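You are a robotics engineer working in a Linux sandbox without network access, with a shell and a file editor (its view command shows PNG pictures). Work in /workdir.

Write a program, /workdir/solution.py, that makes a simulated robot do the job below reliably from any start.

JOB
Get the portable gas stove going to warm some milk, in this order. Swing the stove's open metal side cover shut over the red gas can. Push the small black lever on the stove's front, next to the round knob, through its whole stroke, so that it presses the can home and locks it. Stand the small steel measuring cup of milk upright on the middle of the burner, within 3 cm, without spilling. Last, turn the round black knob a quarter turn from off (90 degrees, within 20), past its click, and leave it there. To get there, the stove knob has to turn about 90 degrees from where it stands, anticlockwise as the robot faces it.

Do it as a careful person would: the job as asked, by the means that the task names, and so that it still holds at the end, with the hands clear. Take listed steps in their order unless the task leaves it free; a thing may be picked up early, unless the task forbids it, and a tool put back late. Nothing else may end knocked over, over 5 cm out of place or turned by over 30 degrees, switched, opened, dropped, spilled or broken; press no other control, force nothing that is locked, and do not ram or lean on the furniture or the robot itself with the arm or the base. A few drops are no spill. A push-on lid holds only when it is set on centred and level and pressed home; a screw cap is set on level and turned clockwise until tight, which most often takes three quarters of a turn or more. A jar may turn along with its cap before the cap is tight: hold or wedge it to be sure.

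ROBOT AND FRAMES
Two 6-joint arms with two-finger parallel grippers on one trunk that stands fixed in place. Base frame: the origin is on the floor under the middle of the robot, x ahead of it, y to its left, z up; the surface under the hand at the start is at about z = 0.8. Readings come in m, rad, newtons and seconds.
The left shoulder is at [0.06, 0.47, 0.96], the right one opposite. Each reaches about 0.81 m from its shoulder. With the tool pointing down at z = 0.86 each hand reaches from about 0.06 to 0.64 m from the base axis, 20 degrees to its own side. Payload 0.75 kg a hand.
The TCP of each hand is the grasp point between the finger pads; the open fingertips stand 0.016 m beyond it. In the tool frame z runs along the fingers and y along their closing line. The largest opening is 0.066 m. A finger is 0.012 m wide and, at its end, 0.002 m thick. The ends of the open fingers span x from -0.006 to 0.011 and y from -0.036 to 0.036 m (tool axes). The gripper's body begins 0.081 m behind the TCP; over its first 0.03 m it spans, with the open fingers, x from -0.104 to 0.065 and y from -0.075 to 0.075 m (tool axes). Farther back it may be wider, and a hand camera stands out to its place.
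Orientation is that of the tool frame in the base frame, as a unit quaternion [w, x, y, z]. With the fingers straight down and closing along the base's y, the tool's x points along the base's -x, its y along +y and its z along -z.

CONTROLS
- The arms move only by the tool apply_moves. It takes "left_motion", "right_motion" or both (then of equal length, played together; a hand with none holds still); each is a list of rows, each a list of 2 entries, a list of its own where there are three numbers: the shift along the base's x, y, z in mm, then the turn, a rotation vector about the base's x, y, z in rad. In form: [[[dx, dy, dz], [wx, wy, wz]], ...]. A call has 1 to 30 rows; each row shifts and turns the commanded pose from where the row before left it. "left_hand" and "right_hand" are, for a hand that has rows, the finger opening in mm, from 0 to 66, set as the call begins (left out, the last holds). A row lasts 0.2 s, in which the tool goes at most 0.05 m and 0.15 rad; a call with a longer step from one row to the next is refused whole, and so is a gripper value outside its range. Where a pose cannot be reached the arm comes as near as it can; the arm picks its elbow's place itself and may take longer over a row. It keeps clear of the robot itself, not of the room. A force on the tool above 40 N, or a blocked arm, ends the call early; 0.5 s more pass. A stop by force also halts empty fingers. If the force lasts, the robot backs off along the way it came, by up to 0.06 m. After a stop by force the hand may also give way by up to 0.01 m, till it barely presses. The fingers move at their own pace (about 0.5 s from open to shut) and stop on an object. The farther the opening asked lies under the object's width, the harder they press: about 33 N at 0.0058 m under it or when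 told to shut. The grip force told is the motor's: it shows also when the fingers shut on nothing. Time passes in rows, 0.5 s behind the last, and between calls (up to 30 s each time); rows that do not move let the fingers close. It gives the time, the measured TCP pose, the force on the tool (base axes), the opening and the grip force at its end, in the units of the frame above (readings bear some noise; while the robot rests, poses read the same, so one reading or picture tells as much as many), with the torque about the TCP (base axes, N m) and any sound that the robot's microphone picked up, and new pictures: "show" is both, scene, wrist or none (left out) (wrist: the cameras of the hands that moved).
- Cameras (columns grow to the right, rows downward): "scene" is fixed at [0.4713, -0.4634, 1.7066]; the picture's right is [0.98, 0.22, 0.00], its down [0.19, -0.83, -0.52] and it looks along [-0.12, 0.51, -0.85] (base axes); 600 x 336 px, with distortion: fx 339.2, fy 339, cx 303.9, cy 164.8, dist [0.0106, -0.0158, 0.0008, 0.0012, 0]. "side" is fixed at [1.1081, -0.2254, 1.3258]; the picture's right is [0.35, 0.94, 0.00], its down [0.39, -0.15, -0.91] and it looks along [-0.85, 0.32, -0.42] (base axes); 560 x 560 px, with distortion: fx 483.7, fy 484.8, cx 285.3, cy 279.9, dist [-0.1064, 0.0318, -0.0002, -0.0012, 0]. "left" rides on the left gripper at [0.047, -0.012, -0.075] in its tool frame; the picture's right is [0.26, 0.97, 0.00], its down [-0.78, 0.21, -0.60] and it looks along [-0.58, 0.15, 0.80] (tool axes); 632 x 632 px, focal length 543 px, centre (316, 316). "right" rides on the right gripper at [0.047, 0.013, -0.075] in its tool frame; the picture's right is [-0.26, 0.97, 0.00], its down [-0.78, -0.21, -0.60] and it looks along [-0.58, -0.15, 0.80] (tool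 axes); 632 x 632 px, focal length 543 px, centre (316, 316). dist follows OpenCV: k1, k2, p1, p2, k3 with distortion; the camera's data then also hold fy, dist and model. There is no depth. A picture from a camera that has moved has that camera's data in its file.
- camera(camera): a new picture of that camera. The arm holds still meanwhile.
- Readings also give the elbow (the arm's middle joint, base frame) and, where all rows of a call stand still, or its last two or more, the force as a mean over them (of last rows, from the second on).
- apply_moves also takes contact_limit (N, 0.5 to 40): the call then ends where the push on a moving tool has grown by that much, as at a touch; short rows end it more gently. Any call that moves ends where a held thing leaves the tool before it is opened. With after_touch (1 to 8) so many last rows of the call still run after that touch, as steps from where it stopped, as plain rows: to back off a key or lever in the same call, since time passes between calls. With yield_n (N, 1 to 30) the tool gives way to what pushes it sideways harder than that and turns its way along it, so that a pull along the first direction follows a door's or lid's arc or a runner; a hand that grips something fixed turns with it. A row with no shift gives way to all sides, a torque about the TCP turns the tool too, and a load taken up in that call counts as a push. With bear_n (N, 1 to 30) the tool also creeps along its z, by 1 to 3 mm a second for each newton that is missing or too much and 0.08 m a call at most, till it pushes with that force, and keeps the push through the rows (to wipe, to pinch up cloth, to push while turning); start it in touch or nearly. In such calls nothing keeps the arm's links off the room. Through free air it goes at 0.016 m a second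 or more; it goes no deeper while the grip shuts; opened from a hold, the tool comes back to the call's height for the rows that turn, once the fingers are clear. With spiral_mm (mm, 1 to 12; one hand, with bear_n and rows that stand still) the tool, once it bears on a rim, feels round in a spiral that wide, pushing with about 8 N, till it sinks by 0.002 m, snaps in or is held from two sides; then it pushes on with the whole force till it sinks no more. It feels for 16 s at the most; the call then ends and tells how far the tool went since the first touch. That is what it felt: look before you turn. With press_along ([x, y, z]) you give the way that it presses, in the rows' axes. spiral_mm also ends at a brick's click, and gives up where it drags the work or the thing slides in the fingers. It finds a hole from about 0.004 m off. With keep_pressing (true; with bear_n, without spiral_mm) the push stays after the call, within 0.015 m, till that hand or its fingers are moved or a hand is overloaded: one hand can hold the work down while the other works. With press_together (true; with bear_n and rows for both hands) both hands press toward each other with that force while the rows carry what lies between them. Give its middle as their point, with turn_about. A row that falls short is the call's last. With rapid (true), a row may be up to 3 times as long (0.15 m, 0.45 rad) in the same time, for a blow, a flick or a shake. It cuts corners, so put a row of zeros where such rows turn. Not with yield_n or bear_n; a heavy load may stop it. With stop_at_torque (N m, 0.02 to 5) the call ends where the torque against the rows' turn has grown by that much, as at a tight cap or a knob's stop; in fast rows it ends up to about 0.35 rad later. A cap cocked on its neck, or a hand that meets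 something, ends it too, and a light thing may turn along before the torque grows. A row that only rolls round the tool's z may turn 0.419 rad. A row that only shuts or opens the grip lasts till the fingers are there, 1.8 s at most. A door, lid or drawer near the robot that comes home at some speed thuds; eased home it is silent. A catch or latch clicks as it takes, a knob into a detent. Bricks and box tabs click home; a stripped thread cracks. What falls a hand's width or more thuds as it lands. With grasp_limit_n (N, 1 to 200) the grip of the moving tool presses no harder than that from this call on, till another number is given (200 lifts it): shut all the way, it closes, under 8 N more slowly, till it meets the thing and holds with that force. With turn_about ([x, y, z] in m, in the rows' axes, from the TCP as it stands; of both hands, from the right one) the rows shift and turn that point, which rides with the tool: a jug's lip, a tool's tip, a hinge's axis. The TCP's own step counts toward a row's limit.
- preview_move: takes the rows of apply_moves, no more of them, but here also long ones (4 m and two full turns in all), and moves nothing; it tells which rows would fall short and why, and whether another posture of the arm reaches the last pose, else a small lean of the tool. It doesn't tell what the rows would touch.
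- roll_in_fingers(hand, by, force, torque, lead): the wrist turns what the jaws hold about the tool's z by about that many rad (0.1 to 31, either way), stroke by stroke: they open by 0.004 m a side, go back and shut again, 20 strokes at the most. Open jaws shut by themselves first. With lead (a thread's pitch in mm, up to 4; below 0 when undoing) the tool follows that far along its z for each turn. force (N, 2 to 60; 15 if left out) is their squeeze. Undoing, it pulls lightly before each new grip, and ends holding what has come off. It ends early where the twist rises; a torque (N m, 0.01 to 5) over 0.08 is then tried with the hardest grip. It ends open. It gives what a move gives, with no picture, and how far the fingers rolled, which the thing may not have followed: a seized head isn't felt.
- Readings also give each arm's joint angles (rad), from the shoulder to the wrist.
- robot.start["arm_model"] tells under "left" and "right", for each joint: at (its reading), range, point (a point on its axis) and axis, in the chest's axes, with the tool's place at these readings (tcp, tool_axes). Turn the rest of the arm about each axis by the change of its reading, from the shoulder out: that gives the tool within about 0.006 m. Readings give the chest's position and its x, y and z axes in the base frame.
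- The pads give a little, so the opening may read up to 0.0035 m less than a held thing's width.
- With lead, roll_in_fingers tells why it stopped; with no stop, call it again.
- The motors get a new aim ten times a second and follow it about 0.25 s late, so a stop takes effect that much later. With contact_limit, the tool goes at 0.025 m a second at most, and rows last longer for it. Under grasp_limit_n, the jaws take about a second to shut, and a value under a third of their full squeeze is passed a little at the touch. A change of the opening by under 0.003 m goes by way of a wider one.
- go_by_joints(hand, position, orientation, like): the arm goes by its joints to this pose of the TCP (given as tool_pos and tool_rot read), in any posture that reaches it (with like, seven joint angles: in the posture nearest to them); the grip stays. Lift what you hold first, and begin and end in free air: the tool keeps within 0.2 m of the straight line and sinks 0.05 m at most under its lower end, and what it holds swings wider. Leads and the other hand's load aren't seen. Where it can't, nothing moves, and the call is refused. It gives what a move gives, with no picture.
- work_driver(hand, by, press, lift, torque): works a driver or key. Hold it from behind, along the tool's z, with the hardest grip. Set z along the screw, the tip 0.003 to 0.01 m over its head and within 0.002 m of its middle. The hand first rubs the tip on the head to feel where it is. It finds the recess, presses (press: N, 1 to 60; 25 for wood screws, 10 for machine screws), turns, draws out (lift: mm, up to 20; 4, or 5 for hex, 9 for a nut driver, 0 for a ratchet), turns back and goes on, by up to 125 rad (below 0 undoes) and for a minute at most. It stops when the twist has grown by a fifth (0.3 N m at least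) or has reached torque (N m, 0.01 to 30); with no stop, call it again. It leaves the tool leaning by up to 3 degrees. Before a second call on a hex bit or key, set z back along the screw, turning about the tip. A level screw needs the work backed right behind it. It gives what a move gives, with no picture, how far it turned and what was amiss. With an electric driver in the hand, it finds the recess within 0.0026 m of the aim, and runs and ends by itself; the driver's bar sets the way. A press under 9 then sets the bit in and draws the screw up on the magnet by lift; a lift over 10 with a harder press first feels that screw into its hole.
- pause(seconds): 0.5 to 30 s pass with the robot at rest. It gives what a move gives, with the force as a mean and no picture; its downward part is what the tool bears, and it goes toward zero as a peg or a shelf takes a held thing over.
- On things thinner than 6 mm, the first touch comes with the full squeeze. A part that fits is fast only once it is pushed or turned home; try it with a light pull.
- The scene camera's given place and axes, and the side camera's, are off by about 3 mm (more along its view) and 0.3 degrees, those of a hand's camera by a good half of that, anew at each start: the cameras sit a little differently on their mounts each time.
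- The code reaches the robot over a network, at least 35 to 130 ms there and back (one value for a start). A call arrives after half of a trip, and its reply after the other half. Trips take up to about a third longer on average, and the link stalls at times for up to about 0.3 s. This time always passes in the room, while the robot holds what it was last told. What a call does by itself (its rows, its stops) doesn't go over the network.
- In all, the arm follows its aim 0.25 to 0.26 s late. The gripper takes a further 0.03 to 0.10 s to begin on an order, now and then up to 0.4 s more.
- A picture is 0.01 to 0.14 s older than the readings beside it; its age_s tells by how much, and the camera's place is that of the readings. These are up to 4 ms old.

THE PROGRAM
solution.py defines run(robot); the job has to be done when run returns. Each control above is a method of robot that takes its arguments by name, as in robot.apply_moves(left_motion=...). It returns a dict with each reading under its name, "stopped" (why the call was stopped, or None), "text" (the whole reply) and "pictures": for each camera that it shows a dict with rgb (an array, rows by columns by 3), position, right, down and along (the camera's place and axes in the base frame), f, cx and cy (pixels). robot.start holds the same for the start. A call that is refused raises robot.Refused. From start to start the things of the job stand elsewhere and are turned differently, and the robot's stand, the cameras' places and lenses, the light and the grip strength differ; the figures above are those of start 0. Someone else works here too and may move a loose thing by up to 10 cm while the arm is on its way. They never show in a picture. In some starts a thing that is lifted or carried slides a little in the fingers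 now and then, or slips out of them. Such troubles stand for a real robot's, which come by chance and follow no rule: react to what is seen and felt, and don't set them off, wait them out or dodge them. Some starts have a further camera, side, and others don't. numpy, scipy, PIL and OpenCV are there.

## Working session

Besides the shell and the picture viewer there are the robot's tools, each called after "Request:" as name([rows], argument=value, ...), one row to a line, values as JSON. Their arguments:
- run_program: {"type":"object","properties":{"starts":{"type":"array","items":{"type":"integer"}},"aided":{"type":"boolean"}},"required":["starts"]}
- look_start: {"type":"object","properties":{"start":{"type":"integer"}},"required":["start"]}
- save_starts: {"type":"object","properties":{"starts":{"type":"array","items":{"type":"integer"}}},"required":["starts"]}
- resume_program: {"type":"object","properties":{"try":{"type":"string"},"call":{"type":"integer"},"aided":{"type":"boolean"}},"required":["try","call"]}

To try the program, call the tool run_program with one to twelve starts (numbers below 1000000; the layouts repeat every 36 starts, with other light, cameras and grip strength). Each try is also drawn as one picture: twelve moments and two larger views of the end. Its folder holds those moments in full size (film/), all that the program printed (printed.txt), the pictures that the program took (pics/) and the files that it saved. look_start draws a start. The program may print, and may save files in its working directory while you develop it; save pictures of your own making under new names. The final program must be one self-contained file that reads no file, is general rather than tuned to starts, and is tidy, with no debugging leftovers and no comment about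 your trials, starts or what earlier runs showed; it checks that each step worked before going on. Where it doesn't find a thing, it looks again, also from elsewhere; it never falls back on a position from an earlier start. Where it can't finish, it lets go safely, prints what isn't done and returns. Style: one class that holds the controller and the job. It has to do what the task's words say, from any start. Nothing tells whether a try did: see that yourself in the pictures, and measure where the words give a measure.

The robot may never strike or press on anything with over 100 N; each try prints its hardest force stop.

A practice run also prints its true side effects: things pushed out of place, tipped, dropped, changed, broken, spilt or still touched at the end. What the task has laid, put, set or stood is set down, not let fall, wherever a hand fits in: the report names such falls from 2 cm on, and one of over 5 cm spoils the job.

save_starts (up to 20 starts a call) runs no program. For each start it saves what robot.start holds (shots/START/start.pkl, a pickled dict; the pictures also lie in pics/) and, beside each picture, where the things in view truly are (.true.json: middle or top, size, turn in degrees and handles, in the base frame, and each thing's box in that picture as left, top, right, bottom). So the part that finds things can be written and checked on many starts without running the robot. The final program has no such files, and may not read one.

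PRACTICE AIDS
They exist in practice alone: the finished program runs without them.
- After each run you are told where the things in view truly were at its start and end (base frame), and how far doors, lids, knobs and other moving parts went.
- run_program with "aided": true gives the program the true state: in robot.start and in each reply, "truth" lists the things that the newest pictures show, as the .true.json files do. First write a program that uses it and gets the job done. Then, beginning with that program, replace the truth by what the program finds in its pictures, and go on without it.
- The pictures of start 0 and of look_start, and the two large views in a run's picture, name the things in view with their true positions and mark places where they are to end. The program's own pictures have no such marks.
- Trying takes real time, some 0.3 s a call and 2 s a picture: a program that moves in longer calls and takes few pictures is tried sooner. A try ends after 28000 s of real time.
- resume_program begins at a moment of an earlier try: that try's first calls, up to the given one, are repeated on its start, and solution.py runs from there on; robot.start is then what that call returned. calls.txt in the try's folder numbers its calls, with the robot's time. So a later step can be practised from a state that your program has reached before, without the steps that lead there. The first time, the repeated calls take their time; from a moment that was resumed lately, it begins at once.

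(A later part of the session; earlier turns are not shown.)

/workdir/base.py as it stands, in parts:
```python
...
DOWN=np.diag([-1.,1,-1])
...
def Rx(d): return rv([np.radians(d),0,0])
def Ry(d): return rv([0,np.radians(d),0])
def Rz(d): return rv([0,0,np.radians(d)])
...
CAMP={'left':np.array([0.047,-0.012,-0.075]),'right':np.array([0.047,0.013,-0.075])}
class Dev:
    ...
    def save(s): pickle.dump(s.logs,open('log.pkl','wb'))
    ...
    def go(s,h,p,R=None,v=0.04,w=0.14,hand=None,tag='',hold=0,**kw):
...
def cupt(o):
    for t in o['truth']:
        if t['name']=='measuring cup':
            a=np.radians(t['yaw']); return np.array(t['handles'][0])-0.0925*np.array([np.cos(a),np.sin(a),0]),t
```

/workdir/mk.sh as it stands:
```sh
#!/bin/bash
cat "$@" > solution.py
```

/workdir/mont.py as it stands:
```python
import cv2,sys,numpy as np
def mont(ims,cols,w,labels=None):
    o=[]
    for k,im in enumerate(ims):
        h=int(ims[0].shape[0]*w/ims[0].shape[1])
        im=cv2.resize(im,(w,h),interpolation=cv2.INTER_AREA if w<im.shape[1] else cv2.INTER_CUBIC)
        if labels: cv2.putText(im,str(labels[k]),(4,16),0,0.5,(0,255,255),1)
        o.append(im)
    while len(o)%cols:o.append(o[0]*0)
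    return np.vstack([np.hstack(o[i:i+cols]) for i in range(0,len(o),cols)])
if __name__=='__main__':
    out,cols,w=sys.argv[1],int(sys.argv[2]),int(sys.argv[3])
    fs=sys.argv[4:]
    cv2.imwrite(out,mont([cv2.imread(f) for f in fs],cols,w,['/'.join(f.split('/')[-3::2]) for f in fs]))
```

View /workdir/v/a.png

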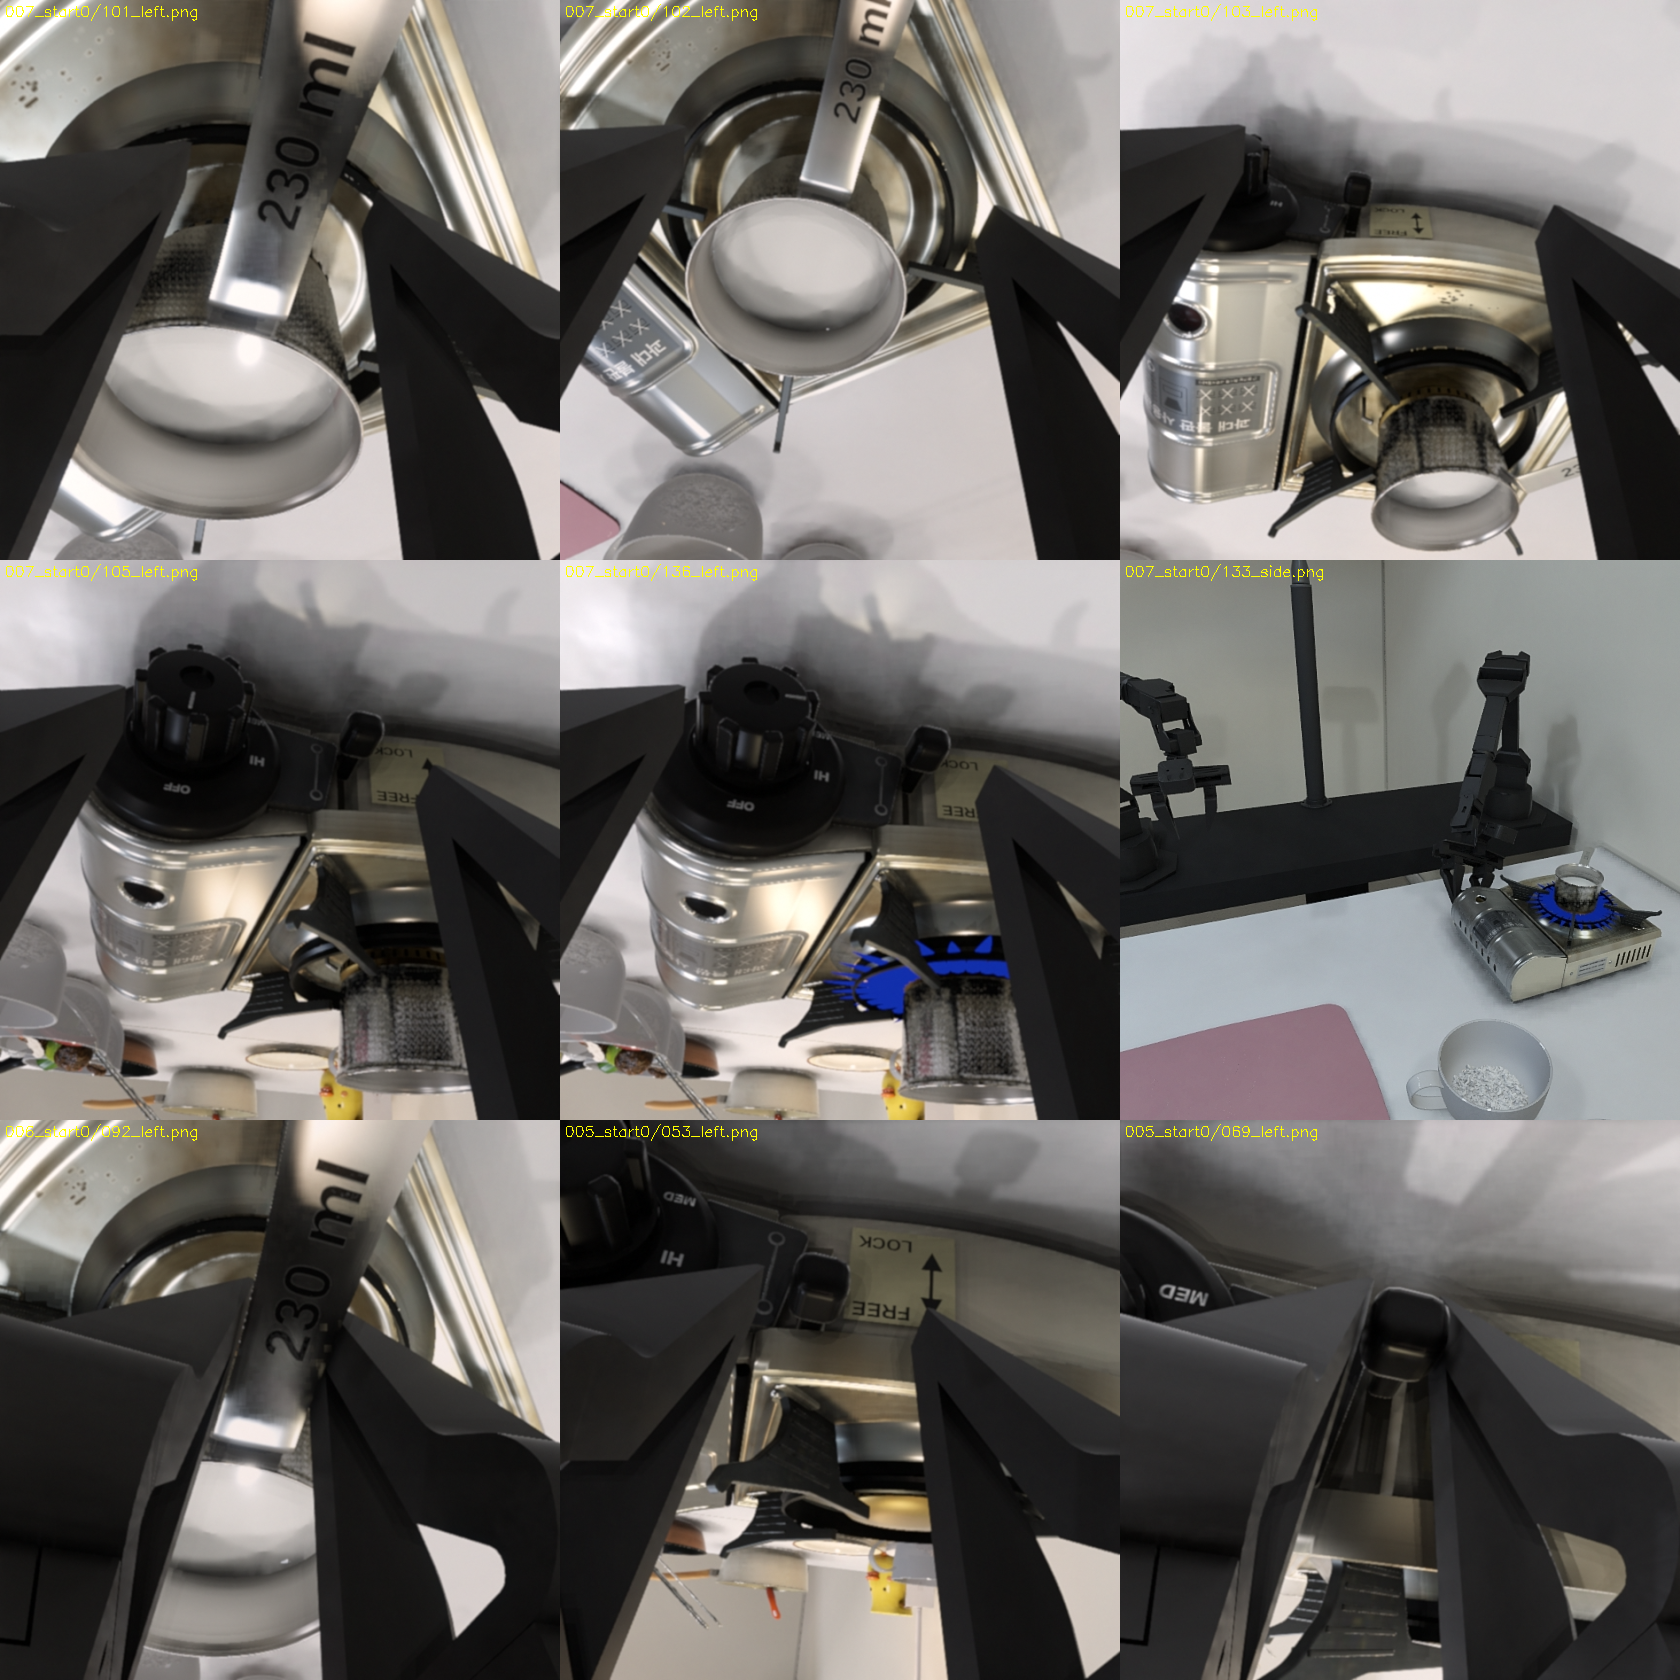

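```bash
cd /workdir
python3 -c "
import cv2,numpy as np
r=[]
for i in range(40):
    o=[]
    for h in('left','right'):
        g=cv2.imread(f'shots/{i}/pics/000_{h}.png',0).astype(np.float32)
        G=np.hypot(cv2.Sobel(g,-1,1,0),cv2.Sobel(g,-1,0,1))/8; m=np.percentile(g,80)
        o+=[int(m),round(float(np.percentile(G,99.7)/m),2),round(float(np.median(abs(g-cv2.GaussianBlur(g,(0,0),2)))),2)]
    print(i,o,end=' | ')
"
cat > e6.py <<'E'
CAMR={'left':np.array([[0.26,0.97,0],[-0.78,0.21,-0.60],[-0.58,0.15,0.80]]).T,'right':np.array([[-0.26,0.97,0],[-0.78,-0.21,-0.60],[-0.58,-0.15,0.80]]).T}
def view(d,h,target,R,dist,tag='',**kw):
    p=np.array(target)-R@(CAMP[h]+dist*CAMR[h][:,2])
    return d.go(h,p,R,show='wrist',tag=tag,hold=2,**kw)
def run(robot):
    import sys; sys.stdout=open('out.txt','w')
    d=Dev(robot)
    T={t['name']:t for t in robot.start['truth']}
    S=np.array(T['portable gas stove']['centre']); S[2]=0.8
    try:
        h='left'
        view(d,h,S+[-0.04,-0.02,0.07],Rz(-20)@Ry(5)@DOWN,0.36)
        view(d,h,S+[-0.08,-0.05,0.07],Rz(-15)@Ry(-15)@DOWN,0.25)
        R=Rz(-30)@Ry(-20)@DOWN
        d.go(h,S+[-0.05,0.03,0.21],R,hand=0); d.go(h,S+[-0.05,0.03,0.16],R); d.go(h,S+[-0.05,-0.09,0.16],R,v=0.015)
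        d.go(h,S+[-0.1,-0.05,0.22],R,hand=66)
        for yaw,pit,tgt,dist in[(-15,5,[-0.04,-0.01,0.07],0.36),(-15,25,[-0.04,0.0,0.07],0.33),(-15,-10,[-0.06,-0.02,0.07],0.28),(-15,-25,[-0.09,-0.04,0.06],0.22),
            (-15,-20,[-0.11,-0.06,0.05],0.17),(-15,-40,[-0.11,-0.06,0.05],0.17),(20,-20,[-0.11,-0.06,0.05],0.19),(-50,-25,[-0.11,-0.06,0.05],0.19),(-60,-5,[-0.11,-0.06,0.05],0.21),(-15,15,[-0.11,-0.06,0.05],0.21),
            (-15,20,[0.0,0.04,0.08],0.22),(-45,0,[0.009,0.041,0.08],0.2),(-45,0,[0.009,0.041,0.08],0.28),(-90,-10,[0.009,0.041,0.08],0.25),(-60,-30,[0.0,0.041,0.08],0.27),(-10,-30,[0.0,0.041,0.08],0.27),(25,-10,[0.0,0.041,0.08],0.25)]:
            view(d,h,S+tgt,Rz(yaw)@Ry(pit)@DOWN,dist)
        d.go(h,[0.3,0.4,1.1],DOWN,show='both')
        h='right'
        for yaw,pit,dist in[(45,0,0.3),(90,-10,0.22),(90,-20,0.17),(90,0,0.16),(45,10,0.18),(15,25,0.2),(15,-10,0.2),(15,-40,0.2)]:
            c,t=cupt(robot.camera(camera='scene')); print(c,t['yaw'])
            view(d,h,c+[0,-0.03,0],Rz(yaw)@Ry(pit)@DOWN,dist)
    finally:
        d.save(); sys.stdout.flush()
E
./mk.sh base.py e6.py
```

```text
0 [191, 0.29, 0.75, 194, 0.42, 0.64] | 1 [225, 0.37, 0.71, 221, 0.39, 0.7] | 2 [194, 0.42, 0.93, 184, 0.43, 0.7] | 3 [195, 0.46, 0.81, 255, 0.33, 0.62] | 4 [240, 0.45, 0.88, 211, 0.29, 0.7] | 5 [241, 0.37, 0.91, 210, 0.33, 0.65] | 6 [206, 0.42, 0.81, 220, 0.38, 0.69] | 7 [204, 0.45, 0.87, 182, 0.28, 0.63] | 8 [178, 0.28, 0.77, 198, 0.33, 0.69] | 9 [211, 0.45, 0.82, 220, 0.36, 0.72] | 10 [197, 0.45, 0.8, 217, 0.28, 0.66] | 11 [168, 0.41, 0.82, 205, 0.37, 0.68] | 12 [195, 0.31, 0.74, 211, 0.31, 0.74] | 13 [189, 0.41, 0.83, 236, 0.43, 0.75] | 14 [229, 0.36, 0.8, 218, 0.3, 0.61] | 15 [211, 0.4, 0.89, 243, 0.37, 0.68] | 16 [197, 0.43, 0.87, 197, 0.34, 0.68] | 17 [183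, 0.4, 0.71, 189, 0.32, 0.6] | 18 [217, 0.41, 0.91, 218, 0.38, 0.7] | 19 [208, 0.47, 0.99, 241, 0.34, 0.74] | 20 [210, 0.41, 0.82, 185, 0.34, 0.62] | 21 [186, 0.46, 0.88, 200, 0.43, 0.66] | 22 [190, 0.4, 0.76, 174, 0.34, 0.64] | 23 [189, 0.42, 0.84, 210, 0.27, 0.64] | 24 [186, 0.41, 0.8, 211, 0.41, 0.74] | 25 [205, 0.38, 0.68, 195, 0.4, 0.66] | 26 [210, 0.43, 0.75, 218, 0.38, 0.66] | 27 [187, 0.36, 0.78, 217, 0.37, 0.74] | 28 [196, 0.37, 0.76, 204, 0.37, 0.67] | 29 [204, 0.37, 0.71, 198, 0.36, 0.67] | 30 [199, 0.43, 0.84, 187, 0.39, 0.66] | 31 [205, 0.42, 0.89, 206, 0.27, 0.67] | 32 [203, 0.37, 0.82, 203, 0.38, 0.69] | 33 [193, 0.38, 0.83, 213, 0.39, 0.65] | 34 [209, 0.35, 0.85, 196, 0.48, 0.71] | 35 [208, 0.41, 0.84, 198, 0.35, 0.61] | 36 [212, 0.36, 0.81, 222, 0.28, 0.66] | 37 [231, 0.38, 0.76, 212, 0.44, 0.69] | 38 [221, 0.39, 0.86, 195, 0.31, 0.68] | 39 [216, 0.3, 0.92, 224, 0.3, 0.62] | 
```

Request:
run_program(starts=[19,9], aided=true)

```text
start 19: the program ran to its end; ended at 61 s after 40 calls; force stops 0; side effects: none; picture: runs/008_start19/film.png
truly, at the start (base frame, m): gas can cover middle [0.558, 0.215, 0.929], turned to 108.0 degrees (shut 0.0, open 108.0); gas can lever middle [0.434, 0.217, 0.854], slid to 0.0001 (shut 0.0, open 0.024); measuring cup middle [0.479, -0.132, 0.826], turned -90.0 degrees; stove burner top [0.559, 0.291, 0.894], turned -90.0 degrees; stove knob middle [0.426, 0.149, 0.84], turned to 0.0 degrees (shut 0.0, open 170.0); portable gas stove middle [0.55, 0.25, 0.852], turned -90.0 degrees; butane can middle [0.561, 0.147, 0.844], turned -90.0 degrees; can pusher middle [0.632, 0.159, 0.835], slid to 0.0 (shut 0.0, open 0.006); utensil drawer middle [0.463, -0.134, 0.702], slid to 0.0 (shut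 0.0, open 0.33)
truly, at the end (base frame, m): gas can cover middle [0.557, 0.14, 0.867], turned to -0.0 degrees (shut 0.0, open 108.0); gas can lever middle [0.434, 0.217, 0.854], slid to 0.0001 (shut 0.0, open 0.024); measuring cup middle [0.479, -0.132, 0.826], turned -90.0 degrees; stove burner top [0.559, 0.291, 0.894], turned -90.0 degrees; stove knob middle [0.426, 0.149, 0.84], turned to -0.0 degrees (shut 0.0, open 170.0); chopping board middle [0.68, -0.299, 0.802], turned -90.0 degrees; butane can middle [0.561, 0.147, 0.844], turned -90.0 degrees; portable gas stove middle [0.55, 0.25, 0.852], turned -90.0 degrees; starch cup middle [0.788, -0.014, 0.838], turned -99.0 degrees
truly, parts that move: gas can cover turns from 0 (shut) to 108 (open) degrees: 108 at the start, -0 to 108 on the way, -0 at the end; gas can lever slides from 0 (shut) to 24 (open) mm: 0.1 at the start, 0.1 to 0.1 on the way, 0.1 at the end; stove knob turns from 0 (shut) to 170 (open) degrees: 0 at the start, 0 to 0 on the way, -0 at the end; can pusher slides from 0 (shut) to 6 (open) mm: 0 at the start, 0 to 0 on the way, 0 at the end; utensil drawer slides from 0 (shut) to 330 (open) mm: 0 at the start, 0 to 0 on the way, 0 at the end; kitchen timer dial turns from 0 (shut) to 355 (open) degrees: 0 at the start, 0 to 0 on the way, 0 at the end

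start 9: the program ran to its end; ended at 60 s after 40 calls; force stops 0; side effects: none; picture: runs/008_start9/film.png
truly, at the start (base frame, m): gas can cover middle [0.608, 0.215, 0.929], turned to 108.0 degrees (shut 0.0, open 108.0); gas can lever middle [0.484, 0.217, 0.854], slid to 0.0001 (shut 0.0, open 0.024); measuring cup middle [0.478, -0.124, 0.826], turned -90.0 degrees; stove burner top [0.609, 0.291, 0.894], turned -90.0 degrees; stove knob middle [0.476, 0.149, 0.84], turned to 0.0 degrees (shut 0.0, open 170.0); portable gas stove middle [0.6, 0.25, 0.852], turned -90.0 degrees; utensil drawer middle [0.513, -0.134, 0.702], slid to 0.0 (shut 0.0, open 0.33); butane can middle [0.611, 0.147, 0.844], turned -90.0 degrees
truly, at the end (base frame, m): gas can cover middle [0.607, 0.14, 0.867], turned to -0.0 degrees (shut 0.0, open 108.0); gas can lever middle [0.484, 0.217, 0.854], slid to 0.0001 (shut 0.0, open 0.024); measuring cup middle [0.478, -0.124, 0.826], turned -90.0 degrees; stove burner top [0.609, 0.291, 0.894], turned -90.0 degrees; stove knob middle [0.476, 0.149, 0.84], turned to -0.0 degrees (shut 0.0, open 170.0); utensil drawer middle [0.513, -0.134, 0.702], slid to 0.0 (shut 0.0, open 0.33); butane can middle [0.611, 0.147, 0.844], turned -90.0 degrees; chopping board middle [0.73, -0.299, 0.802], turned -90.0 degrees; can pusher middle [0.682, 0.159, 0.835], slid to 0.0 (shut 0.0, open 0.006)
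truly, parts that move: gas can cover turns from 0 (shut) to 108 (open) degrees: 108 at the start, -0 to 108 on the way, -0 at the end; gas can lever slides from 0 (shut) to 24 (open) mm: 0.1 at the start, 0.1 to 0.1 on the way, 0.1 at the end; stove knob turns from 0 (shut) to 170 (open) degrees: 0 at the start, 0 to 0 on the way, -0 at the end; utensil drawer slides from 0 (shut) to 330 (open) mm: 0 at the start, 0 to 0 on the way, 0 at the end; can pusher slides from 0 (shut) to 6 (open) mm: 0 at the start, 0 to 0 on the way, 0 at the end
```

```bash
cd /workdir; ls runs; D=$(ls -d runs/*start19); grep -v None $D/out.txt | cut -c1-200; python3 mont.py v/a.png 5 330 $(ls $D/pics/*_left.png | head -20)
```

```text
003_start0
004_start0
005_start0
006_start0
007_start0
008_start19
008_start9
     ['heard: click']
     ['left hand out of reach, approached as far as the arm can: row 2 (row 2: joint 5 at its end (1 is at the shoulder); short by 0.007 m and 0.017 rad)']
[ 0.479  -0.0885  0.85  ] -90.0
[ 0.479  -0.0885  0.85  ] -90.0
[ 0.479  -0.0885  0.85  ] -90.0
[ 0.479  -0.0885  0.85  ] -90.0
[ 0.479  -0.0885  0.85  ] -90.0
[ 0.479  -0.0885  0.85  ] -90.0
     ['right hand out of reach, approached as far as the arm can: row 4 (row 4: joint 5 at its end (1 is at the shoulder); short by 0.008 m and 0.105 rad)']
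[ 0.479  -0.0885  0.85  ] -90.0
[ 0.479  -0.0885  0.85  ] -90.0
```

View /workdir/v/a.png

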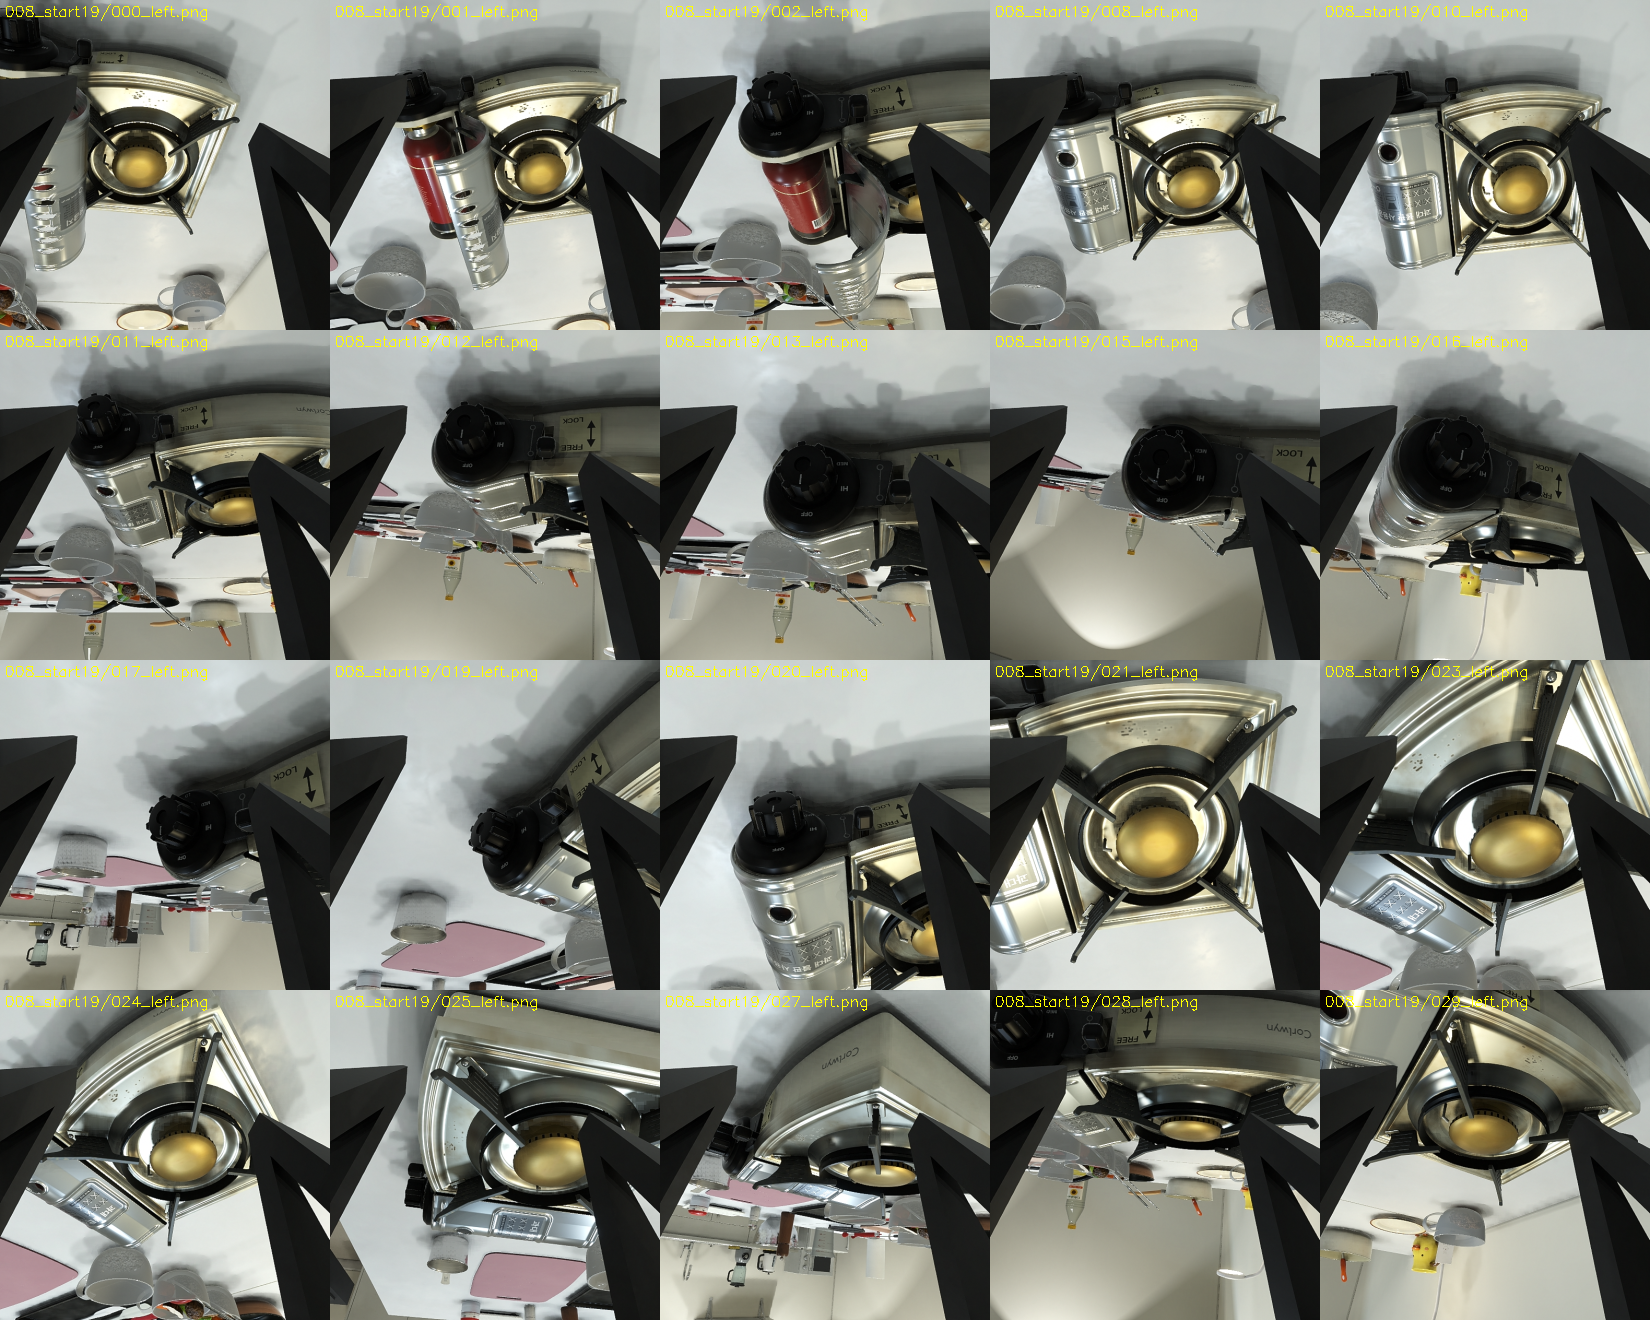

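```bash
cd /workdir; python3 -c "
from vis import *
P='runs/008_start19/pics/'
def g(n): 
    im=cv2.imread(P+n+'_left.png'); im=((im/255.)**0.6*255).astype('uint8'); return cv2.resize(im,None,fx=2,fy=2,interpolation=cv2.INTER_CUBIC)
cv2.imwrite('v/a.png',g('010')[:1100]);cv2.imwrite('v/b.png',g('011')[:950]);cv2.imwrite('v/c.png',g('020'));cv2.imwrite('v/d.png',g('021')[:1200]);cv2.imwrite('v/e.png',g('029')[:800]);cv2.imwrite('v/f.png',g('012')[:950])
"
```

```text
(no output)
```

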